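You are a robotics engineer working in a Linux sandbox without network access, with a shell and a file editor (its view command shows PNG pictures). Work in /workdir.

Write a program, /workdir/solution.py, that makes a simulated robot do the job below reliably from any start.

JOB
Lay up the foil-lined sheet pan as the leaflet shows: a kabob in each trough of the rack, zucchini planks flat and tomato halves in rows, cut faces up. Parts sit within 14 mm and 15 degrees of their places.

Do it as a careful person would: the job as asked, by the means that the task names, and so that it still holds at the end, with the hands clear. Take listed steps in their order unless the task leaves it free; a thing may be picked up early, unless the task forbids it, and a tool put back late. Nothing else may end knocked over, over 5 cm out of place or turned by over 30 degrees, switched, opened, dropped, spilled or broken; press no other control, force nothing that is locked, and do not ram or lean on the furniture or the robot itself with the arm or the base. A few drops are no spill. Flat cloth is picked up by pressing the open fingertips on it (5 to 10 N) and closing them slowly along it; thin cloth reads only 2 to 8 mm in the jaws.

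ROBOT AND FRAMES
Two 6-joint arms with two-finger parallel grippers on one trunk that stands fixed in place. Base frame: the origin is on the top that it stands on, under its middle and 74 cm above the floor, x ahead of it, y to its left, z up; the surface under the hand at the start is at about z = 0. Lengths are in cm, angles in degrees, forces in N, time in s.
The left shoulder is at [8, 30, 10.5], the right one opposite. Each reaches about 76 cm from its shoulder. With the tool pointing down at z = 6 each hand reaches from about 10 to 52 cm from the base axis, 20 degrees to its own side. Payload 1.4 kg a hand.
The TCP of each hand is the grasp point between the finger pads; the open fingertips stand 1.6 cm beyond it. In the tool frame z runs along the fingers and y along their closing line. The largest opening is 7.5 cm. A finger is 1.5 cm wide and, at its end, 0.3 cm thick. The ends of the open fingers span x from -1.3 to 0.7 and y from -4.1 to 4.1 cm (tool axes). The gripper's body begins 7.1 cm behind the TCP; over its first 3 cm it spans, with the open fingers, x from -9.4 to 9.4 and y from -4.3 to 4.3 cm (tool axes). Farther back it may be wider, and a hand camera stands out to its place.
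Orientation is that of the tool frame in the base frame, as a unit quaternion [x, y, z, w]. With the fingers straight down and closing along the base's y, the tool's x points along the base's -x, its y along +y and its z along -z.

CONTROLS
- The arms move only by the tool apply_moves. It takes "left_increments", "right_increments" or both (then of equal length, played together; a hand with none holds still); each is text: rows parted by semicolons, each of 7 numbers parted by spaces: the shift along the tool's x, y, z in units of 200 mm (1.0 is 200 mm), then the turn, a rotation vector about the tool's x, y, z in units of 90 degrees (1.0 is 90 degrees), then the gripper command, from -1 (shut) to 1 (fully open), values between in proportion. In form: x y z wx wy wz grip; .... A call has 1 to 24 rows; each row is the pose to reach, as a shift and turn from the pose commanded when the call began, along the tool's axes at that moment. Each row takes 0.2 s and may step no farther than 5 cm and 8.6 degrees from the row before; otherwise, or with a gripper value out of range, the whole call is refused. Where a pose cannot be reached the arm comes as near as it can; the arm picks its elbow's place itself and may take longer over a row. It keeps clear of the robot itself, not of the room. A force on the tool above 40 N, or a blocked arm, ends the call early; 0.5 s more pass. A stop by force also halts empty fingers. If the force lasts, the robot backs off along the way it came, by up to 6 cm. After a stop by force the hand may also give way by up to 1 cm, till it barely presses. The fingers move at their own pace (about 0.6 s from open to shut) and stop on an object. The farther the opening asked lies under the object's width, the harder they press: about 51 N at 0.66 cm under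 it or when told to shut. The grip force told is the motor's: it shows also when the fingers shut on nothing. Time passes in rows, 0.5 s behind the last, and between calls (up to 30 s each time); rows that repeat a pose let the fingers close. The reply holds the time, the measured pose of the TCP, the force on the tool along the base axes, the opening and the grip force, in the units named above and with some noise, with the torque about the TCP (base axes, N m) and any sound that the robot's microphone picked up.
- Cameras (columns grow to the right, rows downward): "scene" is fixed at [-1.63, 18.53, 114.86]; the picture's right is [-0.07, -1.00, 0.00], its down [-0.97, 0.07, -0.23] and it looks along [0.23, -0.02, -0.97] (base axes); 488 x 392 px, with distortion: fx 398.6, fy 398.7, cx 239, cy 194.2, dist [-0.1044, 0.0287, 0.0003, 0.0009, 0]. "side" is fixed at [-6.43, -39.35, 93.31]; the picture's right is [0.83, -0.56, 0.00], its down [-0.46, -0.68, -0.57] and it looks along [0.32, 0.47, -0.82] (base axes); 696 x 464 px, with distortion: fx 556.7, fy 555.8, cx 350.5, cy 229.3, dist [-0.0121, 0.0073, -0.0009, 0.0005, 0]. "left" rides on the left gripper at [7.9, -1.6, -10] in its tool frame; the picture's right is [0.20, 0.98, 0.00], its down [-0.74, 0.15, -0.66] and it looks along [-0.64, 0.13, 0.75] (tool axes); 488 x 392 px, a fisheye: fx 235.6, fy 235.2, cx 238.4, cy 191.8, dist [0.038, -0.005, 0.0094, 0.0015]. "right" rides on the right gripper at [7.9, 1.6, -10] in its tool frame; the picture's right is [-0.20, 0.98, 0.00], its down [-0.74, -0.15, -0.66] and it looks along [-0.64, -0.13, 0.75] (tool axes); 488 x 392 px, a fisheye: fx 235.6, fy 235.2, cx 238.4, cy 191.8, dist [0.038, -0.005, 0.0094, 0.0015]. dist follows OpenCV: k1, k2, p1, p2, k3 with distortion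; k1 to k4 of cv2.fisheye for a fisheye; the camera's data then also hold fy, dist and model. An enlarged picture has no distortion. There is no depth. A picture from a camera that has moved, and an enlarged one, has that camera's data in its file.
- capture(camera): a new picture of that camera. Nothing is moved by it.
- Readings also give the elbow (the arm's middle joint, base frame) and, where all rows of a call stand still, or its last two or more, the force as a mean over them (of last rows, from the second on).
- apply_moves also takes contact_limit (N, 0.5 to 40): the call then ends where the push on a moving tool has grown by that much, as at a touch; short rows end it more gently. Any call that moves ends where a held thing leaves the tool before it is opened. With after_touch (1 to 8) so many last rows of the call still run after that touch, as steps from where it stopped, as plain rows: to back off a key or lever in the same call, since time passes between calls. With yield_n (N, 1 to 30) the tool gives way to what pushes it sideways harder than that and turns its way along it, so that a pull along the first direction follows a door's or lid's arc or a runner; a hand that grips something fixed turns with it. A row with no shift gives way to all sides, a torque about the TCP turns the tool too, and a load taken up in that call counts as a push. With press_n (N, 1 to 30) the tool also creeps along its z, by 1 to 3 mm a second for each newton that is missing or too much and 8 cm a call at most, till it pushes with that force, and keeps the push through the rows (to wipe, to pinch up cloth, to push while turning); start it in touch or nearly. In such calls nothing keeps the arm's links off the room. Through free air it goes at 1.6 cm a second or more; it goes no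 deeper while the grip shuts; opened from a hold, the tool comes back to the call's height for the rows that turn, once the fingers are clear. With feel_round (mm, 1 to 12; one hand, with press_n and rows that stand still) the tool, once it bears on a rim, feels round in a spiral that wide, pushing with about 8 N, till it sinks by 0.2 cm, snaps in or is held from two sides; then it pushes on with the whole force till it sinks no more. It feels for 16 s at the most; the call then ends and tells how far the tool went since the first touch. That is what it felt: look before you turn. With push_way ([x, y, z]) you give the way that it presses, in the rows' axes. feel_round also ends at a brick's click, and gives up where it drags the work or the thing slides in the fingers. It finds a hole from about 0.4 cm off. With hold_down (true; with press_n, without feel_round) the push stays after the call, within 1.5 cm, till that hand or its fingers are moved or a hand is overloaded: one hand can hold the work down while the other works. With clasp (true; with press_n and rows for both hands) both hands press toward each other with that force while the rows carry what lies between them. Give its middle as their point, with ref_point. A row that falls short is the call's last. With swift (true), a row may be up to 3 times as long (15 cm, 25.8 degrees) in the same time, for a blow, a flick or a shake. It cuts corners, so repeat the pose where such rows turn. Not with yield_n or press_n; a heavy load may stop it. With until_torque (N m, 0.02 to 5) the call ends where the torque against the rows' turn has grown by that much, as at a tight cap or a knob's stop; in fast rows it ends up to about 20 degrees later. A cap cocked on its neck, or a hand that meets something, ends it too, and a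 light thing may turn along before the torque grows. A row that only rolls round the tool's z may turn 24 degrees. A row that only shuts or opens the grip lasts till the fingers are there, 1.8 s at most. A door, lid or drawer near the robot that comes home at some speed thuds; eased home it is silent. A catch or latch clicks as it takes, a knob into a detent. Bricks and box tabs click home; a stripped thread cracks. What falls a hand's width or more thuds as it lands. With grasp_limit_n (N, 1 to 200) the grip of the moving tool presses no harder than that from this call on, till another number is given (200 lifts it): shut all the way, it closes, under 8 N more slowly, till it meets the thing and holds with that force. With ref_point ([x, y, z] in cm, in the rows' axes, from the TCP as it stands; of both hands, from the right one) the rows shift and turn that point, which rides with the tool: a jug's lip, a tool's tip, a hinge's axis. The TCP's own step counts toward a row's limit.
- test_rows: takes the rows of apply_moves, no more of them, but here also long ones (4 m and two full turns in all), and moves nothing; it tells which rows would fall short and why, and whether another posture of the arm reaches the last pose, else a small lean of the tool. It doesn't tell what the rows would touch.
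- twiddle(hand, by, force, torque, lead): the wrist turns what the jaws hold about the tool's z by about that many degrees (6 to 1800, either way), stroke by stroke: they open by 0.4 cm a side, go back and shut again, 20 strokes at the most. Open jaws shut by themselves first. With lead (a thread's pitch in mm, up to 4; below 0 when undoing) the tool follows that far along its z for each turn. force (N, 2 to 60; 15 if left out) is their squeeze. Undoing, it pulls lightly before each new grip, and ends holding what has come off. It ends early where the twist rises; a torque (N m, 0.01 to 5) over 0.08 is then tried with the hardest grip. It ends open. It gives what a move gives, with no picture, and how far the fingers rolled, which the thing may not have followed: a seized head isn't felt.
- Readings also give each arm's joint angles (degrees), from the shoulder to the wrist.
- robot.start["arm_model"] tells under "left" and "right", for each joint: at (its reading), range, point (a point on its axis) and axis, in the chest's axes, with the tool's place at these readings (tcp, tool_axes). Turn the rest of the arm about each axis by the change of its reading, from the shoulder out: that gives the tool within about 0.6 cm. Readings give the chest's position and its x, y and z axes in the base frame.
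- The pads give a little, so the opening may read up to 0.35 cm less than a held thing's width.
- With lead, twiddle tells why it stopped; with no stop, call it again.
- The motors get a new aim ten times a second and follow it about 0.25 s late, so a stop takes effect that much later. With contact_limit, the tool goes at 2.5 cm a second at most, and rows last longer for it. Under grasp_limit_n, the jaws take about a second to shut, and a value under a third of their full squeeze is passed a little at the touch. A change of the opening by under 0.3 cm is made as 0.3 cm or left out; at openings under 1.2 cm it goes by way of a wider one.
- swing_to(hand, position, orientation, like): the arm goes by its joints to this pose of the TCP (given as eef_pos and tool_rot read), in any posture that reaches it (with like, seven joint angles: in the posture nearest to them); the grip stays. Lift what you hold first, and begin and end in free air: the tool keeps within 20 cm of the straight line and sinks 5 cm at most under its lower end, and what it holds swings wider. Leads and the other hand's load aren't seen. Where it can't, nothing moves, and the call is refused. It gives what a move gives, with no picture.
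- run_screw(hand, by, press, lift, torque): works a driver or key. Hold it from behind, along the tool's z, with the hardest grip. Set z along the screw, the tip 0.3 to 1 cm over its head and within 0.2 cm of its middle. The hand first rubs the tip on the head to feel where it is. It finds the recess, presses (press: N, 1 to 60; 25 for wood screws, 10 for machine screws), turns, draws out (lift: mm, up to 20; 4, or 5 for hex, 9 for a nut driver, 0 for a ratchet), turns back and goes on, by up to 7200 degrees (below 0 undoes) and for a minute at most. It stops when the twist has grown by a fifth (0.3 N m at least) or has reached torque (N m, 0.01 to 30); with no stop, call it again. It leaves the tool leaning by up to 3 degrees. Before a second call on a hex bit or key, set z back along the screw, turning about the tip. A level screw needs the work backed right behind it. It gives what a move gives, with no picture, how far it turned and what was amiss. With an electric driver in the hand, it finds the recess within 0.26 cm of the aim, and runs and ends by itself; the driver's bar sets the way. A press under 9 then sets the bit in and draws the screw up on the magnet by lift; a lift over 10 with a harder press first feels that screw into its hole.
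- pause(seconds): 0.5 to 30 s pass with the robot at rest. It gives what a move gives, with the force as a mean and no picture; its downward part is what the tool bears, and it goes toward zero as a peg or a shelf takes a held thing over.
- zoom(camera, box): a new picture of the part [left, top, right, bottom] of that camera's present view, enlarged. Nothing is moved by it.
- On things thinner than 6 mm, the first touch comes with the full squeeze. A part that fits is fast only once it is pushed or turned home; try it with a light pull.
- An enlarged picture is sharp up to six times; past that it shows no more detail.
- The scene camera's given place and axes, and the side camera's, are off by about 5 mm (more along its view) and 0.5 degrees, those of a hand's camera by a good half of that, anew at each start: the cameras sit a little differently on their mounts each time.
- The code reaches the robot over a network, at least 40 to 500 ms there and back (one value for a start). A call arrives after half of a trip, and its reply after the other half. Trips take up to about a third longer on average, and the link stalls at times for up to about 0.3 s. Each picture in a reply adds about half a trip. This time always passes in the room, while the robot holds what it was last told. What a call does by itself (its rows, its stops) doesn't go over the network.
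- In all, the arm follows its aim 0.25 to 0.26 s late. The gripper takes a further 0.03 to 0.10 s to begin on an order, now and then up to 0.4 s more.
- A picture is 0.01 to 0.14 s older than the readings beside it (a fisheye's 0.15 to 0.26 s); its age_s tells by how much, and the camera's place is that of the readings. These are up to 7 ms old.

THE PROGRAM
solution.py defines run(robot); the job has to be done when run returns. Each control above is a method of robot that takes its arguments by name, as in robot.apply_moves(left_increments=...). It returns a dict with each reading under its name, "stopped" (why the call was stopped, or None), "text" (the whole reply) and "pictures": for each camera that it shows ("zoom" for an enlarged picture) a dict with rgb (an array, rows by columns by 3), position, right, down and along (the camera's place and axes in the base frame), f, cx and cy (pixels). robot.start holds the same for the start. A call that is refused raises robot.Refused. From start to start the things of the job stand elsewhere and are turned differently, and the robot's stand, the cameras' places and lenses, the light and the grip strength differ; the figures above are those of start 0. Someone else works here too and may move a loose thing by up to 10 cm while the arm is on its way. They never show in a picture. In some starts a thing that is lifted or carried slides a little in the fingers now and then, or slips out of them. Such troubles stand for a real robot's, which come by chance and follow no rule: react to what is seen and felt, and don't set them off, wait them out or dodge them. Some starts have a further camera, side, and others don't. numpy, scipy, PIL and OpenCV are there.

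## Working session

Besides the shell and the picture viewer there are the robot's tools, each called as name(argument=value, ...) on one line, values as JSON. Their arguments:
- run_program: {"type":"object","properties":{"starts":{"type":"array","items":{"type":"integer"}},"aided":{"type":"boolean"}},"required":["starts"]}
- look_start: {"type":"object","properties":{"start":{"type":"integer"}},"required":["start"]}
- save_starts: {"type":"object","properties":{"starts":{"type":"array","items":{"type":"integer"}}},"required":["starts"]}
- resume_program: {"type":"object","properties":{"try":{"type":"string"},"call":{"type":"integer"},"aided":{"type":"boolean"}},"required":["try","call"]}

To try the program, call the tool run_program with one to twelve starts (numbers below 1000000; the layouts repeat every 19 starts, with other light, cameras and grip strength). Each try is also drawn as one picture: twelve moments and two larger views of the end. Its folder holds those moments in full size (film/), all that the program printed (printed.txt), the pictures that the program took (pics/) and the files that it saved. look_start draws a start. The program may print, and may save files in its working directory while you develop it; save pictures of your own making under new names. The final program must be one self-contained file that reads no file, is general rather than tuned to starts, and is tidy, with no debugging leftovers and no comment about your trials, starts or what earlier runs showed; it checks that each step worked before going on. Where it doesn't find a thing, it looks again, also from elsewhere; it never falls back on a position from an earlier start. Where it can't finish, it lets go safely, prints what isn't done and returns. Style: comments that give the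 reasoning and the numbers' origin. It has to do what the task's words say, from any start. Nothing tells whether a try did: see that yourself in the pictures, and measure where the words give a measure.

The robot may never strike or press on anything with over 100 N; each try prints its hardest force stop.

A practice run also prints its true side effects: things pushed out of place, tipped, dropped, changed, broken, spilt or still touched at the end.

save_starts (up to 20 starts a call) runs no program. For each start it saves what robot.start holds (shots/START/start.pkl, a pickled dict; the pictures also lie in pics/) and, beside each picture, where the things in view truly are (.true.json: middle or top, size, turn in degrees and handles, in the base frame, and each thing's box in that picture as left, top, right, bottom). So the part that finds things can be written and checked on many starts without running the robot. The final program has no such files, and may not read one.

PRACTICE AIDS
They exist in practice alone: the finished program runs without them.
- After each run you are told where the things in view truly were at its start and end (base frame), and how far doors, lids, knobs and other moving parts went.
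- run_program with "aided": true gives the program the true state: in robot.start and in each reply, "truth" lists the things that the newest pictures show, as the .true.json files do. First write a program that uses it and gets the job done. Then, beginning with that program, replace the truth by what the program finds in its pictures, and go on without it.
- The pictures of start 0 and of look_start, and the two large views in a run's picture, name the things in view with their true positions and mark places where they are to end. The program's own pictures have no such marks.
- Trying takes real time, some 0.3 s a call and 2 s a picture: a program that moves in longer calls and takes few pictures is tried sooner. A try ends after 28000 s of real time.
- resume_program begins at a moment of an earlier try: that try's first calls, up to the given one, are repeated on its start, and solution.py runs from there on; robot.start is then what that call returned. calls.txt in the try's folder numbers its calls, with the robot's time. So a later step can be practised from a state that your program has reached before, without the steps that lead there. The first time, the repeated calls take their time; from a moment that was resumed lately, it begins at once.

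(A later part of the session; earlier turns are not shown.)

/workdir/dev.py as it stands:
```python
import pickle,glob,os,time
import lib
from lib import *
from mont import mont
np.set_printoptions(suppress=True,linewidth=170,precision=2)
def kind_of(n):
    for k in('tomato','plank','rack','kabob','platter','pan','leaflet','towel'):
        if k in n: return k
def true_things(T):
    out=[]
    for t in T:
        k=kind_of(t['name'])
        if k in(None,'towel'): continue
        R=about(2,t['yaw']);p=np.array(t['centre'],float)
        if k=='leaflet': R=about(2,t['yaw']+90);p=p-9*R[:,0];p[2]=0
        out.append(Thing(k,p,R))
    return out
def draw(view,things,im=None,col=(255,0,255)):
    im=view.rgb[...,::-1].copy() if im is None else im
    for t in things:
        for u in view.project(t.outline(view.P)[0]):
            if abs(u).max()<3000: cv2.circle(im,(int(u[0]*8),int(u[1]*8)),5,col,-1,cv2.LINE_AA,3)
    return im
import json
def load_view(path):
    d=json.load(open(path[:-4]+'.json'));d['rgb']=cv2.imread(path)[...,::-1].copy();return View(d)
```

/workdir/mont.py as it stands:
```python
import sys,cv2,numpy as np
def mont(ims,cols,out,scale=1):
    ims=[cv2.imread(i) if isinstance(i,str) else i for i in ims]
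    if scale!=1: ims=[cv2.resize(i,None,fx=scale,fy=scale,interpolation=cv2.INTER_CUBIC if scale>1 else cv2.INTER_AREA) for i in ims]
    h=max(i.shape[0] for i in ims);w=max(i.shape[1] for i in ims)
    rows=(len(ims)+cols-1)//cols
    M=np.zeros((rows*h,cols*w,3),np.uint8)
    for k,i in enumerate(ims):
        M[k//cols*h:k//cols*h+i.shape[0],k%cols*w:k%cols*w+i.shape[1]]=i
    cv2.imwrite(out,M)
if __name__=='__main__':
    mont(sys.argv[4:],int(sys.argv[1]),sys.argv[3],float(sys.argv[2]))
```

View /workdir/m.png

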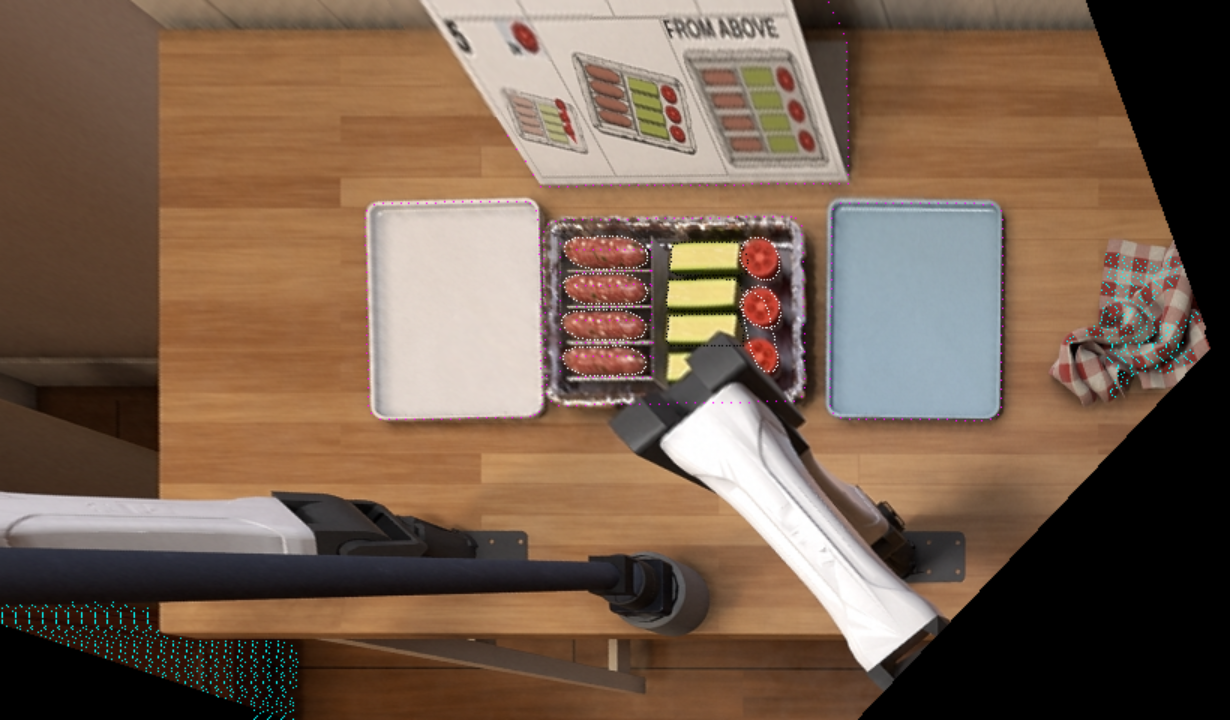

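```bash
cd /workdir && cat src/p4*.py; cat runs/080_start2010/pics/000_scene.json; ls shots | wc -l
```

```text
# ---------------------------------------------------------------- the arms

# Measures of an arm, from robot.start["arm_model"]: the foot's axis, the links from the shoulder
# out, the TCP's offset from the roll axis, and the elbow's reading when the arm is straight.
FOOT_AXIS = {'left': np.array([6., 30., 10.5]), 'right': np.array([6., -30., 10.5])}
SHOULDER, UPPER, FORE, WRIST, HAND, TCP_OFFSET, STRAIGHT = 2., 26.4, 25.22, 7.39, 16.65, 4.39, 13.77
DOWN = np.diag([-1., 1., -1.])
OPEN, TIP = 7.5, 1.6
MIDDLE = np.array([35., 10., 0.])       # of the work, roughly


def tool_axes(yaw, tilt=0, lean=0):
    """The tool pointing down, its camera behind it as seen along yaw. Tilt swings the fingers
    forward, lean swings them to the side."""
    return about(2, yaw) @ about(0, lean) @ about(1, -tilt) @ DOWN


def tool_angles(R):
    yaw, lean, tilt = Rotation.from_matrix(R @ DOWN).as_euler('ZXY', degrees=True)
    return yaw, -tilt, lean


def posture(side, p, R):
    """For a tool pose: the six joint angles, and a point on each joint's axis with its direction.

    A pose that is too far away gives the straight arm.
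    """
    wrist = p - HAND * R[:, 2] - TCP_OFFSET * R[:, 0]
    x, y, z = wrist - FOOT_AXIS[side]
    azimuth = heading((x, y))
    plane = about(2, azimuth)
    local = plane.T @ R
    pitch = np.arctan2(local[0, 2], local[2, 2]) % (2 * np.pi)
    r, h = np.hypot(x, y) - SHOULDER - WRIST * np.sin(pitch), z - WRIST * np.cos(pitch)
    bend = np.arccos(np.clip((r * r + h * h - UPPER ** 2 - FORE ** 2) / (2 * UPPER * FORE), -1, 1))
    lift = np.arctan2(r, h) - np.arctan2(FORE * np.sin(bend), UPPER + FORE * np.cos(bend))
    level = np.array([np.cos(pitch), 0, -np.sin(pitch)])
    roll = np.arctan2(level @ local[:, 1], level @ local[:, 0])
    angles = np.degrees([lift, bend, pitch - lift - bend, np.arcsin(np.clip(local[1, 2], -1, 1)), roll])
    a = np.array([np.pi / 2, lift, lift + bend, pitch - np.pi / 2])
    links = np.c_[np.sin(a), np.zeros(4), np.cos(a)] @ plane.T
    points = FOOT_AXIS[side] + np.cumsum(links[:3] * [[SHOULDER], [UPPER], [FORE]], 0)
    return (np.r_[azimuth, angles + [0, STRAIGHT, -STRAIGHT, 0, 0]],
            np.vstack([FOOT_AXIS[side], points, wrist, wrist]),
            np.array([UP, plane[:, 1], plane[:, 1], plane[:, 1], links[3], R[:, 2]]))


# The joints' ranges less about 4 degrees; the elbow also keeps from straightening.
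JOINT_LOW, JOINT_HIGH = np.array([-144, -80, 21, -85, -82, -114]), np.array([144, 112, 168, 85, 82, 114])


def error_basis(side, p, R):
    """How the tool's true pose departs from its reading, per unit of each likely cause.

    The causes: an offset at each joint, a sag at four of them in step with the hand's weight, a
    shift of the camera on its mount, and a shift and turn of the scene camera's frame.
    """
    _, points, axes = posture(side, p, R)
    joints = np.c_[np.cross(axes, p - points), axes]
    weight = (np.cross(p - 12 * R[:, 2] - 4 * R[:, 0] - points, -UP) * axes).sum(1) / 30
    frame = np.c_[np.cross(np.eye(3), p - MIDDLE), np.eye(3)]
    return np.vstack([joints, (joints * weight[:, None])[1:5], np.c_[R.T, np.zeros((3, 3))], np.eye(6)[:3], frame]).T


def cause_sizes(eye):
    """How large each cause is apt to be. The scene camera's aim is off by about 0.4 degrees each
    way, which shifts the counter the more, the farther and flatter it is seen."""
    shift = np.radians(.4) * norm(eye - MIDDLE) ** 2 / eye[2]
    return np.r_[np.radians([1, 1, 1, 2, 2, 2, .7, .7, .7, .7]), .3, .3, .3, shift, shift, .3, np.radians([.3, .3, .5])]


UNEXPLAINED = spread(.17, .6)       # what those causes leave over from one posture to the next


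def grip_for(opening):
    return float(np.clip(2 * opening / OPEN - 1, -1, 1))


def finger_points(opening):
    """Points on both fingers (tool axes). Each level: z, x from and to, thickness."""
    levels = ((1.6, -.2, .7, .33), (.8, -.9, .7, .46), (0, -1.6, .7, .6), (-1.1, -2.4, .7, .85),
              (-2.5, -3.1, .7, 1.4), (-3.9, -3.7, .8, 1.9), (-5.3, -4.8, .9, 2.5))
    return np.array([[x, s * (opening / 2 + y), z] for z, low, high, thick in levels
                     for x in np.linspace(low, high, 4) for y in (0, thick) for s in (1, -1)])


# The gripper's body, its camera and the wrist's motors (tool axes).
BODY = np.vstack([grid((-9.4, -7, -4.4, -2, .7), (-4.4, -2.2, 0, 2.2, 4.4), (-6.6, -10)),
                  grid((3.5, 6.5, 9.4), (-3.4, 0, 3.4), (-8.3, -12)),
                  grid((-8.4, -4.4, -.4), (-4, 0, 4), (-14, -18))])


def pose_point(p, R):
    """A pose as a point in a space where 3 cm, or 20 degrees, make one unit."""
    return np.r_[p / 3, R.ravel() * 2]


class Stopped(Exception):
    """A move ended early: the hand met something, or lost what it held."""


class Hand:
    """One arm. Poses given to it and told by it are true ones, not readings."""

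    def __init__(self, robot, side):
        self.robot, self.side = robot, side
        self.grip = 1.
        self.take(robot.start)
        sizes = cause_sizes(np.array(robot.start['pictures']['scene']['position']))
        self.information, self.evidence, self.causes = np.diag(sizes ** -2), np.zeros(len(sizes)), np.zeros(len(sizes))
        self.last_look = self.p, self.R, np.zeros(6)
        self.finger_shifts = []
        self.failures = np.zeros((0, 12))               # see pose_point

    def take(self, reply):
        self.p = np.array(reply[self.side + '_eef_pos'], float)
        self.R = Rotation.from_quat(reply[self.side + '_tool_rot']).as_matrix()
        self.width, self.force = reply[self.side + '_grip_width'], reply[self.side + '_gripper_force']
        self.reply = reply                                                                     #D

    def error(self, p, R):
        """True pose less reading. Near the last look, what that look left unexplained counts too."""
        seen_p, seen_R, rest = self.last_look
        near = np.exp(-(norm(p - seen_p) / 15) ** 2 - ((R - seen_R) ** 2).sum() / .8)
        return error_basis(self.side, p, R) @ self.causes + near * rest

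    def finger_shift(self):
        """Where the fingers are from where the camera's given mount would have them."""
        return np.median(self.finger_shifts, 0) if self.finger_shifts else np.zeros(3)

    def pose(self):
        error = self.error(self.p, self.R)
        R = turn(error[3:]) @ self.R
        return self.p + error[:3] + R @ self.finger_shift(), R

    def reading_for(self, p, R, rounds=2):
        p = p - R @ self.finger_shift()
        read_p, read_R = p, R
        for _ in range(rounds):
            error = self.error(read_p, read_R)
            read_p, read_R = p - error[:3], turn(-error[3:]) @ R
        return read_p, read_R

    def strain(self, p, R):
        """A cost for coming near the joints' limits; infinite if the pose is out of reach."""
        angles = posture(self.side, *self.reading_for(p, R, 1))[0]
        room = np.minimum(angles - JOINT_LOW, JOINT_HIGH - angles)
        return np.inf if room.min() < 0 else (np.maximum(1 - room / [10, 10, 25, 6, 10, 10], 0) ** 2).sum()

    def distrust(self, p, R):
        self.failures = np.vstack([self.failures, pose_point(p, R)])

    def doubt(self, p, R):
        """A cost for being like the poses that failed, or that the robot would not go to."""
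        return 1.5 * np.exp(-norm(self.failures - pose_point(p, R)) ** 2).sum()

    def station(self, azimuth, radius, z, tilt, yaw=0):
        """A pose by its place round the arm's foot; angles count outwards. The tool tilts away
        from the foot, since upright at such heights the wrist would be near its limit."""
        sign = 1 if self.side == 'left' else -1
        return (np.r_[FOOT_AXIS[self.side][:2] + radius * about(2, sign * azimuth)[:2, 0], z],
                about(2, sign * azimuth) @ about(1, -tilt) @ tool_axes(sign * yaw))

    def rows(self, readings, grip):
        rows, swing = [], np.zeros(3)
        for p, R in readings:
            short = turn_vector(self.R.T @ R)
            long = short * (1 - 2 * np.pi / (norm(short) + 1e-9))       # the same turn, the other way round
            swing = min(short, long, key=lambda way: norm(way - swing))
            rows.append((*((p - self.p) @ self.R / 20), *(swing / (np.pi / 2)), grip))
        return {self.side + '_increments': '; '.join(' '.join(f'{value:.5f}' for value in row) for row in rows)}

    def would_reach(self, poses, opening):
        """Whether the robot, which keeps a margin from itself, would go through all the poses."""
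        try:
            reply = self.robot.test_rows(**self.rows([self.reading_for(*pose) for pose in poses], grip_for(opening)))
        except self.robot.Refused:
            return False
        return not any('short' in key for key in reply)

    def send(self, readings, **options):
        try:
            reply = self.robot.apply_moves(**self.rows(readings, self.grip), **options)
        except self.robot.Refused as refusal:
            raise Stopped(f'a move was refused ({refusal})') from refusal
        self.take(reply)
        if reply['stopped']:
            raise Stopped(str(reply['stopped']).split('): ', 1)[-1].split(';')[0])

    def follow(self, poses, step=3.5, **options):
        """Moves through the poses, `step` cm or 1.8 times as many degrees a row.

        Rows count from the last command, which the soft arm misses by a little. Counting them
        from the reading instead carries that miss over, so that it cancels.
        """
        goals = [self.reading_for(p, R) for p, R in poses]
        while goals:
            readings, (p, R) = [], (self.p, self.R)
            while goals and len(readings) < 23:
                shift, swing = goals[0][0] - p, turn_vector(R.T @ goals[0][1])
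                count = np.ceil(max(norm(shift) / step, np.degrees(norm(swing)) / (1.8 * step), 1e-6))
                p, R = p + shift / count, R @ turn(swing / count)
                readings.append((p, R))
                if count == 1:
                    goals.pop(0)
            self.send(readings + readings[-1:], **options)

    def arrive(self, p, R, within, step=3.5, **options):
        """Moves straight to the pose, and again while the joints' friction leaves it short."""
        for _ in range(3):
            self.follow([(p, R)], step, **options)
            if norm(self.pose()[0] - p) < within:
                return
        if norm(self.pose()[0] - p) > .6:
            raise Stopped('the arm cannot get there')

    def jaws(self, opening, limit=200):
        """Sets the opening and the most force, and waits for the fingers, which at times start late."""
        self.grip = grip_for(opening)
        with contextlib.suppress(Stopped):              # a soft thing that gives way may be told as lost
            self.send([(self.p, self.R)], grasp_limit_n=limit)
        if abs(self.width - opening) > .15:
            self.take(self.robot.pause(seconds=.6))

    def creep(self, width):
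        """Closes on a soft thing of about that width, with 1 to 5 N.

        A force limit is passed too far at the touch for that, and jaws that stall above the asked
        opening press on hard. So they halt a hair short of the thing and go on by their least
        step: 0.21 cm is made as 0.3, which leaves them just under what is asked.
        """
        self.jaws(width + .32)
        self.jaws(width + .02)
        for _ in range(3):
            if self.force < 2.5:
                self.jaws(self.width - .21)
            if self.holds():
                break

    def holds(self):
        """Whether the jaws press on something. Empty, they read under 0.5 N; a light grip reads
        1.4 N, give or take 0.3, so a low reading is taken again."""
        for _ in range(2):
            if self.force > .7:
                return True
            self.take(self.robot.pause(seconds=.5))
        return self.force > .7

    def picture(self):
        """The hand camera's view in the tool's own frame, with the gripper masked out."""
        view = View(self.robot.capture(camera=self.side)['pictures'][self.side])
        view = view.placed((view.P - self.p) @ self.R, self.R.T @ view.R)
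        if self.grip == 1 and len(self.finger_shifts) < 9:
            self.finger_shifts.append(best_fit(view, [Thing('fingers', np.zeros(3), np.eye(3))],
                                               np.zeros(3), spread(.3, .2), 4)[0][:3])
        fingers = finger_points(self.width) + self.finger_shift()
        rows, columns = np.indices(view.free.shape)
        hidden = (view.paint(fingers[::2]) | view.paint(fingers[1::2])
                  | view.paint(grid((.8, -5), np.linspace(-5, 5, 5), (-5.6, -13)))
                  | (np.hypot(rows - view.c[1], columns - view.c[0]) > 272))       # the lens's dark corners
        view.free = 1 - cv2.dilate(hidden, np.ones((3, 3), np.uint8)).astype(np.float32)
        return view

    def in_room(self, view):
        """A view from picture(), placed where the camera is believed to be."""
        p, R = self.pose()
        return view.placed(p + R @ (view.P - self.finger_shift()), R @ view.R)

    def locate(self, view, things):
        """Corrects the hand's pose by where it sees the things, and learns from the correction."""
        basis = error_basis(self.side, self.p, self.R)
        cov = basis @ np.linalg.solve(self.information, basis.T) + UNEXPLAINED
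        self.last_look = self.p, self.R, np.zeros(6)
        expected, p = basis @ self.causes, self.pose()[0]
        view = self.in_room(view)
        near = [thing for thing in things if norm(thing.p - view.P) < 48 and thing.kind != 'leaflet'
                and view.support(thing)[1] > .08]
        if not near:
            return False
        motion, seen, score = best_fit(view, near, p, cov, 12 if cov[:3, :3].trace() > .5 else 4)
        if score < 25:                                  # a true fit scores 50 or so; is the hand farther off?
            wide = best_fit(view, near, p, cov + spread(.6, 1.5), 12)
            log('  wide', wide[0] * [1, 1, 1, 57, 57, 57], wide[2], 'against', score)          #D
            if wide[2] > score + 10:
                (motion, seen, score), cov = wide, cov + spread(.6, 1.5)
        dbg_locate(self, view, near, motion, p, score, cov)                                    #D
        if score < 4:                                   # about a dozen outline points that agree
            return False
        # Things that seem moved one way mean a hand that is off the other way.
        blur = np.linalg.inv(np.eye(6) + seen @ UNEXPLAINED)
        self.information += basis.T @ blur @ seen @ basis
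        self.evidence += basis.T @ blur @ (seen @ expected - (seen + np.linalg.inv(cov)) @ motion)
        self.causes = np.linalg.solve(self.information, self.evidence)
        self.last_look = self.p, self.R, expected - motion - basis @ self.causes
        return True

{"position": [-24.69, -64.28, 80.66], "right": [0.7245, -0.6893, 0.0], "down": [-0.4423, -0.4649, -0.767], "along": [0.5287, 0.5557, -0.6417], "f": 408.4, "cx": 239.0, "cy": 194.2, "fy": 408.5, "dist": [-0.1044, 0.0287, 0.0003, 0.0009, 0], "model": "radial", "age_s": 0.087}149
```

```bash
cd /workdir && cat src/p5*.py
```

```text
# ---------------------------------------------------------------- planning

class Relief:
    """How high everything on the counter stands, for keeping the hand clear of it."""

    def __init__(self, things, towel):
        self.chart = chart = Chart(.2)
        points = chart.points(0)
        z = floor_at(things, points)
        for thing in things:
            if thing.kind == 'leaflet':
                x, y, _ = np.moveaxis(thing.local(points), -1, 0)
                z[(x > 0) & (np.abs(y) < 21)] = np.minimum(x * 1.75 + .5, 27)[(x > 0) & (np.abs(y) < 21)]
                z[x > 20.5] = 99                        # it stands with its back to the wall
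            elif thing.kind == 'rack':
                x, y, _ = np.moveaxis(thing.local(points), -1, 0)
                inside = (np.abs(x) < 6.2) & (np.abs(y) < 9.4)
                z[inside & (np.abs(y[..., None] - ROWS).min(-1) < 1.65)] = thing.p[2] + RIM_Z
                z[inside & (np.abs(x) > 5.9)] = thing.p[2] + 1.3
        for thing in things:
            if thing.kind in FOOD:
                area = chart.paint(thing.hull())
                z[area] = np.maximum(z[area], thing.hull()[:, 2].max())
        cloth = np.zeros(chart.shape, np.uint8)
        cloth[tuple(chart.index(towel).T)] = 1
        cloth = cv2.dilate(cloth, chart.disc(.8))       # the crumpled towel is 4 cm high, less at its hem
        from_hem = chart.cell * cv2.distanceTransform(cloth, cv2.DIST_L2, 3)
        z = np.maximum(z, cloth * np.minimum(1.5 + 1.5 * from_hem, 4.5))
        # The robot's own base plates, feet and mast, and the wall to its right. That is 63 cm away
        # or more, which the scene camera's error may make 61.
        for foot in FOOT_AXIS.values():
            z[(np.abs(points[..., :2] - foot[:2]) < (4.5, 10.5)).all(-1)] = 3
            z[norm(points[..., :2] - foot[:2]) < 5.5] = 15
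        z[norm(points) < 5] = 12
        z[points[..., 1] < min([-61] + [thing.p[1] - 13 for thing in things if thing.kind in FOOD])] = 99
        self.heights = {margin: cv2.dilate(z.astype(np.float32), chart.disc(margin)) for margin in (.2, .5, 1.3)}

    def room(self, points, margin):
        """How far each point is above all that lies within the margin of it."""
        return points[:, 2] - self.heights[margin][tuple(self.chart.index(points).T)]

    def body_room(self, side, p, R, margin=1.3):
        """The same for the gripper's body, the links, and the motor that juts out from the wrist."""
        _, (*_, elbow, forearm, wrist, _), axes = posture(side, p, R)
        links = np.array([(elbow + forearm) / 2, forearm, wrist])[:, None] + ring(4, -3)[::4]
        motor = wrist + grid((8.5,), (-3, 3), (-3, 3)) @ [axes[4], axes[3], np.cross(axes[3], axes[4])]
        points = np.vstack([BODY @ R.T + p, *links, motor])
        # The mast's pole, 4 cm thick, leans backwards by 19 degrees from a height of 7 cm.
        from_pole = norm(points[:, :2] + np.outer(points[:, 2] - 7, (.35, 0))) - 2
        return np.minimum(self.room(points, margin), from_pole - margin)


def overlap(a, b, margin):
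    """Whether two things come within the margin of each other, seen from above."""
    grown = (a.hull()[:, None] + ring(margin, 0)[::3]).reshape(-1, 3)
    outlines = [cv2.convexHull(points[:, :2].astype(np.float32)) for points in (grown, b.hull())]
    return cv2.intersectConvexConvex(*outlines)[0] > 0


def crowding(things, spot, margin):
    """The parts that lie on or near the spot; the rack that bears it does not count."""
    return [thing for thing in things if thing.kind in STEPS and overlap(spot, thing, margin)
            and not (thing.kind == 'rack' and spot.p[2] > thing.p[2] + .6)]


# Per kind: the width between the pads, the height above the middle at which they bear (the widest
# part), how far the fingertips may reach past that (best first), and the gaps to try beside it.
GRIPS = {'rack': (3.5, RIM_Z, (1., .7, .45), (.38,)),
         'kabob': (3.1, 0., (.9, .6, .3), (1., .6, .3)),
         'plank': (3.7, .6, (1., .75, .5), (1., .6, .3)),
         'tomato': (4.8, .8, (1.2, .9, .6), (.9, .6, .3))}
TILTS = (0, -10, 10, 18, -20, 25, -30, 31, 36, 40, 44, 47)
LEANS = {'rack': (0,), 'kabob': (0, -8, 8, -15, 15, -22, 22, -28, 28, -33, 33),
         'plank': (0, -7, 7, -14, 14, -20, 20), 'tomato': (0, -7, 7, -13, 13)}
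LIFT = 1.5
HOVER = 3.5         # the fingertips then clear any food that lies on the counter or a platter

# What must be the same where a thing is taken and where it is put down: the tool's tilt and lean,
# where it holds the thing (along and across, from its middle) and how deep the fingers reach.
Style = collections.namedtuple('Style', 'tilt lean along across depth')
# A hand's pose round a thing. With a skew, the closing jaws turn the thing by that angle. With no
# style, the closed fingertips stand beside it, to push it.
Grasp = collections.namedtuple('Grasp', 'cost hand style p R opening skew')
Plan = collections.namedtuple('Plan', 'cost thing take put place')


def back(R, height):
    """The shift backwards along the fingers that raises the tool by that height."""
    return R[:, 2] * height / R[2, 2]


def grasps(hand, thing, relief, release=False, styles=None, stretch=False):
    """The cheapest grasp of each style for taking the thing, or for letting it go there.

    Upright is best; tilting and leaning the tool lengthens the reach. A kabob is round, so it may
    be put down with another lean than it was taken with; a tomato may be taken from any side.
    With stretch, a long thing may also be taken askew or near one end, and a tomato with a lean.
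    """
    kind = thing.kind
    width, level, depths, gaps = GRIPS[kind]
    yaws = range(0, 360, 12) if kind == 'tomato' else (thing.yaw, thing.yaw + 180)
    holds = grid((0, -2.5, 2.5), ROWS[1:3]).tolist() if kind == 'rack' else [(0, 0)]        # its inner troughs
    leans, skews = LEANS[kind] if stretch or styles or kind != 'tomato' else (0,), (0,)
    if stretch and kind in ('kabob', 'plank'):
        holds, skews = [(x, 0) for x in (0, -1.5, 1.5, -2.8, 2.8)], (0, -18, 18, -32, 32)
    if styles is not None:
        holds = {(style.along, style.across) for style in styles}
    best = {}
    if norm(thing.p - FOOT_AXIS[hand.side]) > 73:
        return best
    for yaw, tilt, lean, hold, skew in itertools.product(yaws, TILTS, leans, holds, skews):
        # Leaning, the higher finger must still reach well past the widest part of a flat thing.
        choices = [Style(tilt, 0 if kind == 'kabob' else lean, *hold, depth) for depth in depths
                   if kind == 'kabob' or depth - width / 2 * np.sin(np.radians(abs(lean))) > .35]
        choices = [style for style in choices if styles is None or style in styles]
        if not choices:
            continue
        R = tool_axes(yaw + skew, tilt, lean)
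        centre = thing.p + thing.R @ about(2, yaw - thing.yaw) @ [*hold, level] - .1 * R[:, 0]
        # An empty hand comes and goes along its fingers; a load goes straight up and down.
        p = centre - (TIP - depths[0]) * R[:, 2]
        base = hand.strain(p, R)
        if (base == np.inf or hand.strain(p + (HOVER + 1 if release else LIFT) * UP, R) == np.inf
                or hand.strain(p + back(R, HOVER + 1), R) == np.inf):
            continue
        base += (hand.doubt(p, R) + (tilt / 30) ** 2 + (lean / (14 if kind == 'kabob' else 9)) ** 2
                 + (skew / 20) ** 2 + abs(hold[0]) / 1.5)
        # Askew, the thing is wider between the pads, and their own breadth (2.4) adds to that.
        span = (width + 2.4 * np.sin(np.radians(abs(skew)))) / np.cos(np.radians(skew))
        for style in choices:
            p = centre - (TIP - style.depth) * R[:, 2]
            if relief.body_room(hand.side, p, R, .5).min() < .4:
                continue
            crowded = ramp(-relief.body_room(hand.side, p, R).min(), -1.5, 0)
            for gap in (.05,) if release else gaps:       # opening, a finger may brush a neighbour
                opening = min(span + 2 * gap, OPEN)
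                points = finger_points(opening) @ R.T + p
                tight, roomy = relief.room(points, .2).min(), relief.room(points, .5).min()
                cost = (base + 1.5 * (depths[0] - style.depth) + (0 if release else 1.5 * (gaps[0] - gap) ** 2)
                        + 2 * max(.35 - tight, 0) + .6 * ramp(-roomy, 0, .5) + crowded)
                if tight > .08 and (style not in best or cost < best[style].cost):
                    best[style] = Grasp(cost, hand, style, p, R, opening, skew)
    return best


def cheapest(by_style, count):
    return sorted(by_style, key=lambda style: by_style[style].cost)[:count]


def cheapest_first(options):
    return sorted(options, key=lambda option: option.cost)


def least_cost(options):
    return min((option.cost for option in options), default=np.inf)


def lifted(thing):
    """The thing as it is let go: just above its seat, so that it is never pressed on it."""
    return Thing(thing.kind, thing.p + (.3 if thing.kind == 'kabob' else .15) * UP, thing.R)


def release_pose(held, grasp, place, relief):
    """The planned pose for letting go, corrected for how the thing truly lies in the fingers."""
    hand, goal = grasp.hand, lifted(place)
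    yaw = 0 if held.kind == 'tomato' else wrap(place.yaw - heading(grasp.R @ held.R[:, 0]), 180)
    level = about(2, yaw) @ grasp.R
    axes = level @ held.R
    # A slant of a few degrees is within the error of measuring it; a kabob's roll does not matter.
    slant = np.cross(axes[:, 2], place.R[:, 2])
    if held.kind == 'kabob':
        slant = np.cross(axes[:, 0], place.R[:, 0]) * np.sign(axes[:, 0] @ place.R[:, 0])
    slant *= ramp(np.degrees(norm(slant)), *((1.5, 3) if held.kind == 'rack' else (4, 8)))
    for share in (1, .6, .3, 0):
        R = turn(share * slant) @ level
        p = goal.p - R @ held.p
        p[2] += goal.hull()[:, 2].min() - (held.hull() @ R.T + p)[:, 2].min()
        if (max(hand.strain(p, R), hand.strain(p + HOVER * UP, R)) < np.inf
                and relief.body_room(hand.side, p, R, .5).min() > .3
                and relief.room(finger_points(hand.width + .1) @ R.T + p, .2).min() > 0):
            break
    return p, R


def free_spots(things, relief, thing, near):
    """Places off the pan, on flat ground, where the thing would have room all round; nearest first."""
    spots = grid(np.arange(14, 54, 2.5), np.arange(-45, 60, 2.5))
    round_it = rounded(*(HULL[thing.kind][:, :2].max(0) + .4), 1, 0)
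    round_it = np.vstack([(round_it + np.roll(round_it, 1, 0)) / 2, round_it]) * np.array([.3, .65, 1])[:, None, None]
    for xy in spots[np.argsort(norm(spots - near[:2]))]:
        for yaw in (0,) if thing.kind == 'tomato' else (90, 0, 45, 135):
            spot = rest(things, thing.kind, xy, yaw)
            below = round_it.reshape(-1, 3) @ spot.R.T + spot.p - HALF_HEIGHT[thing.kind] * UP
            if (below[0, 2] < .45 and relief.room(below, 1.3).min() > -.05 and norm(spot.p - thing.p) > 3
                    and not any(pan.kind == 'pan' and overlap(spot, pan, .1) for pan in things)):
                yield spot


def plans(hands, things, relief, thing, place, suits=bool):
    """Ways to move the thing towards its place, best first.

    What no hand can take and put in one go, or only awkwardly, is first set down within easy
    reach of the hand that suits its place. With no place given, it is just put out of the way,
    on a spot that `suits`.
    """
    def pairs(takes, puts, target, extra=0):
        both = [Plan(takes[style].cost + puts[style].cost + extra, thing, takes[style], puts[style], target)
                for style in takes if style in puts]
        # Of those that differ only in depth, the cheapest is enough.
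        return list({plan.take.style._replace(depth=0): plan for plan in cheapest_first(both)[::-1]}.values())

    for stretch in (False, True):
        takes = {hand: grasps(hand, thing, relief, stretch=stretch) for hand in hands}
        easiest = min(least_cost(takes[hand].values()) for hand in hands)
        if easiest < 3:
            break
    if easiest == np.inf:
        return []
    found, near = [], thing.p
    if place is not None:
        puts = {hand: grasps(hand, lifted(place), relief, True) for hand in hands}
        found = [plan for hand in hands for plan in pairs(takes[hand], puts[hand], place)]
        finisher = min(hands, key=lambda hand: least_cost(puts[hand].values()))
        if not puts[finisher]:
            return []
        away = thing.p - FOOT_AXIS[finisher.side]
        near = FOOT_AXIS[finisher.side] + 28 * away / norm(away)
    if least_cost(found) > easiest + 2:
        relays = []
        for spot in itertools.islice(filter(suits, free_spots(things, relief, thing, near)), 200):
            onward = 0
            if place is not None:
                again = grasps(finisher, spot, relief, False, cheapest(puts[finisher], 3))
                onward = 1.2 + least_cost(pairs(again, puts[finisher], place))
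            for hand in hands if onward < np.inf else ():
                there = grasps(hand, lifted(spot), relief, True, cheapest(takes[hand], 4))
                relays += pairs(takes[hand], there, spot, onward)
            if len(relays) > 15:
                break
        found += relays
    return cheapest_first(found)


def nudges(hands, things, relief, thing):
    """Plans that push a long thing with the closed fingertips, to where it is easy to grasp.

    This frees one that lies so close along a rim that no finger gets in between. It is pushed
    sideways from above a low rim, or lengthwise to the rim's end; the flat finger keeps it straight.
    """
    size, opening = HULL[thing.kind].max(0), .4
    for quarter in range(4):
        way = about(2, thing.yaw + 90 * quarter)[:, 0]
        for length in (2.5,) if quarter % 2 else np.arange(2.5, 18, 2.5):
            spot = rest(things, thing.kind, (thing.p + length * way)[:2], thing.yaw)
            if spot.p[2] > thing.p[2] + .05 or crowding(things, spot, .1):
                break
            onward = min(least_cost(grasps(hand, spot, relief).values()) for hand in hands)
            if onward >= 2:
                continue
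            # The finger's face is 0.5 cm ahead of the TCP, and begins 0.8 cm behind the thing.
            along = np.linspace(0, length + .8, int(length) + 2) - size[quarter % 2] - 1.3
            for hand, yaw, tilt, z in itertools.product(hands, (90, -90), TILTS, (-.4, size[2] - .45)):
                R = tool_axes(heading(way) + yaw, tilt)
                path = thing.p + np.outer(along, way) + z * UP - R @ [.25, 0, TIP]
                cost = (1.5 + length / 4 + onward + z + (tilt / 30) ** 2 + hand.doubt(path[0], R)
                        + max(hand.strain(p, R) for p in (*path, *(path + back(R, HOVER)))))
                if cost < np.inf and all(relief.body_room(hand.side, p, R).min() > .3
                                         and relief.room(finger_points(opening) @ R.T + p, .2).min() > .08
                                         for p in path):
                    yield Plan(cost, thing, *(Grasp(0, hand, None, p, R, opening, 0) for p in path[[0, -1]]), spot)


def thinned(poses, count):
    """That many of the poses, evenly spread and ending with the last."""
    return [poses[k * (len(poses) - 1) // count] for k in range(1, count + 1)]


def route(hand, start, goal, relief, opening, load=None):
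    """Poses from start to goal, as low as will keep the fingers and their load (tool axes) clear.

    The hand swings round its arm's foot, which keeps the wrist within its range. At each end it
    may first rise, draw in or out, or step aside, to get clear of the leaflet, a wall or the mast.
    """
    foot, points, margin = FOOT_AXIS[hand.side], finger_points(opening), 2.
    if load is not None:
        # Food goes low, in case it slips. The rack may pull the wrist down by 1 cm, and a slant
        # of 3 degrees lowers its far end by 0.6 cm more.
        points, margin = np.vstack([points, load.hull()]), 2.6 if load.kind == 'rack' else 1.3

    def polar(p, R):
        azimuth = heading(p - foot)
        yaw, tilt, lean = tool_angles(R)
        return np.array([azimuth, norm((p - foot)[:2]), p[2], wrap(yaw - azimuth), tilt, lean])

    def pose(azimuth, radius, z, yaw, tilt, lean):
        return np.r_[foot[:2] + radius * about(2, azimuth)[:2, 0], z], tool_axes(azimuth + yaw, tilt, lean)

    def room(p, R):
        return np.r_[relief.room(points @ R.T + p, 1.3) - margin, relief.body_room(hand.side, p, R) - 1]

    def leg(a, b, least=0, spared=0):
        change = np.abs(b - a)
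        count = 1 + int(max(np.hypot(np.radians(change[0]) * max(a[1], b[1]), norm(change[1:3])) / 1.7,
                            (abs(b[0] + b[3] - a[0] - a[3]) + norm(change[4:])) / 3.2))
        for k in sorted(range(1, count + 1), key=lambda k: k * .618 % 1):       # scattered, to fail early
            p, R = pose(*(a + (b - a) * k / count))
            if (room(p, R) < least).any() or (k > spared and hand.strain(p, R) == np.inf):
                return None
        return [pose(*(a + (b - a) * k / count)) for k in range(count + 1)]

    ends = [polar(*start), polar(*goal)]

    @functools.lru_cache(None)
    def way_out(which, rise, radius, aside):
        end = ends[which]
        radius = radius or end[1]
        # The tool may tilt less where it is drawn in or out, and the arm can rise only when it is.
        upright = min(radius / end[1], end[1] / radius) ** 2
        via = np.r_[end[0] + aside, radius, end[2] + rise, end[3], end[4:] * upright]
        if room(*pose(*via)).min() < 0:
            return None
        # Points that begin close to something may stay as close, but come no closer.
        least = np.minimum(room(*pose(*end)), 0) - .05
        for corner in (via, end + [0, 0, rise, 0, 0, 0], end + [aside, 0, rise, 0, 0, 0]):
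            first = leg(end, corner, least, 1)
            onward = first and ([None] if corner is via else leg(corner, via, least))
            if onward:
                return via, first + onward[1:]
        return None

    def effort(which, rise, radius, aside):
        return rise + (1 + abs(radius - ends[which][1]) / 8 if radius else 0) + abs(aside) / 5

    options = list(itertools.product((0, 1, 2, 3.5, 5, 8), (0, 46, 38, 30, 23, 15.5), (0, -15, 15)))
    for first, last in sorted(itertools.product(options, options),
                              key=lambda two: effort(0, *two[0]) + effort(1, *two[1])):
        if way_out(0, *first) and way_out(1, *last):
            (a, out), (b, home) = way_out(0, *first), way_out(1, *last)
            middle = leg(a, b)
            if middle:
                return out[1:] + middle[1:] + home[-2:0:-1] + [goal]
    return None
```

```bash
cd /workdir && cat > cams.py <<'E'
from dev import *
eyes=[]
for f in sorted(glob.glob('shots/*/pics/*scene.json'))+sorted(glob.glob('runs/*/pics/000_scene.json')):
    if 'true' in f: continue
    eyes.append((f.split('/')[1],np.array(json.load(open(f))['position'])))
print(len(eyes))
E=np.array([e for _,e in eyes])
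az=np.degrees(np.arctan2(E[:,1]-10,35-E[:,0]));el=np.degrees(np.arctan2(E[:,2],np.hypot(E[:,0]-35,E[:,1]-10)))
o=np.argsort(az)
for i in list(o[:22])+list(o[-10:]): print(eyes[i][0],E[i],round(az[i]),round(el[i]))
pickle.dump(eyes,open('eyes.pkl','wb'))
E
python3 cams.py
```

```text
172
1214 [ 24.82 -20.38 117.2 ] -71 75
1366 [ 21.76 -18.22 117.55] -65 75
47 [ 17.43 -26.78 111.18] -64 70
1271 [ 21.58 -16.42 117.85] -63 76
078_start1271 [ 21.58 -16.42 117.85] -63 76
55 [ -1.73 -61.38  92.85] -63 49
1290 [ 21.76 -15.69 117.97] -63 76
1138 [ 21.37 -14.75 118.1 ] -61 77
078_start1504 [ 25.4   -7.12 118.38] -61 81
1504 [ 25.4   -7.12 118.38] -61 81
1252 [ 20.44 -15.23 117.98] -60 76
256 [-11.92 -55.95  86.4 ] -55 47
15 [  2.57 -35.14 110.68] -54 63
1516 [  7.13 -27.75 150.1 ] -54 73
1119 [-13.12 -53.41  95.08] -53 50
205 [ -3.56 -38.96 145.62] -52 67
080_start2010 [-24.69 -64.28  80.66] -51 40
9 [ 20.65  -7.54 115.51] -51 79
1176 [-21.34 -54.03  89.93] -49 47
1328 [ 11.46 -12.13 117.55] -43 75
080_start2012 [ 17.17  -6.66 153.81] -43 81
30 [  0.24 -18.01 109.73] -39 68
258 [  9.06  43.05 143.9 ] 52 74
1151 [ 16.7   33.79 110.72] 52 75
1189 [ 16.23  34.87 110.34] 53 74
079_start2008 [  7.24  48.23 110.4 ] 54 67
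223 [ 20.75  31.23 127.64] 56 79
246 [ 22.24  31.05 119.95] 59 78
1113 [ 11.78  52.68 140.85] 61 71
1265 [ 21.23  37.96 109.54] 64 74
239 [ 21.71  40.   108.78] 66 73
235 [ 26.83  34.8  120.67] 72 78
```

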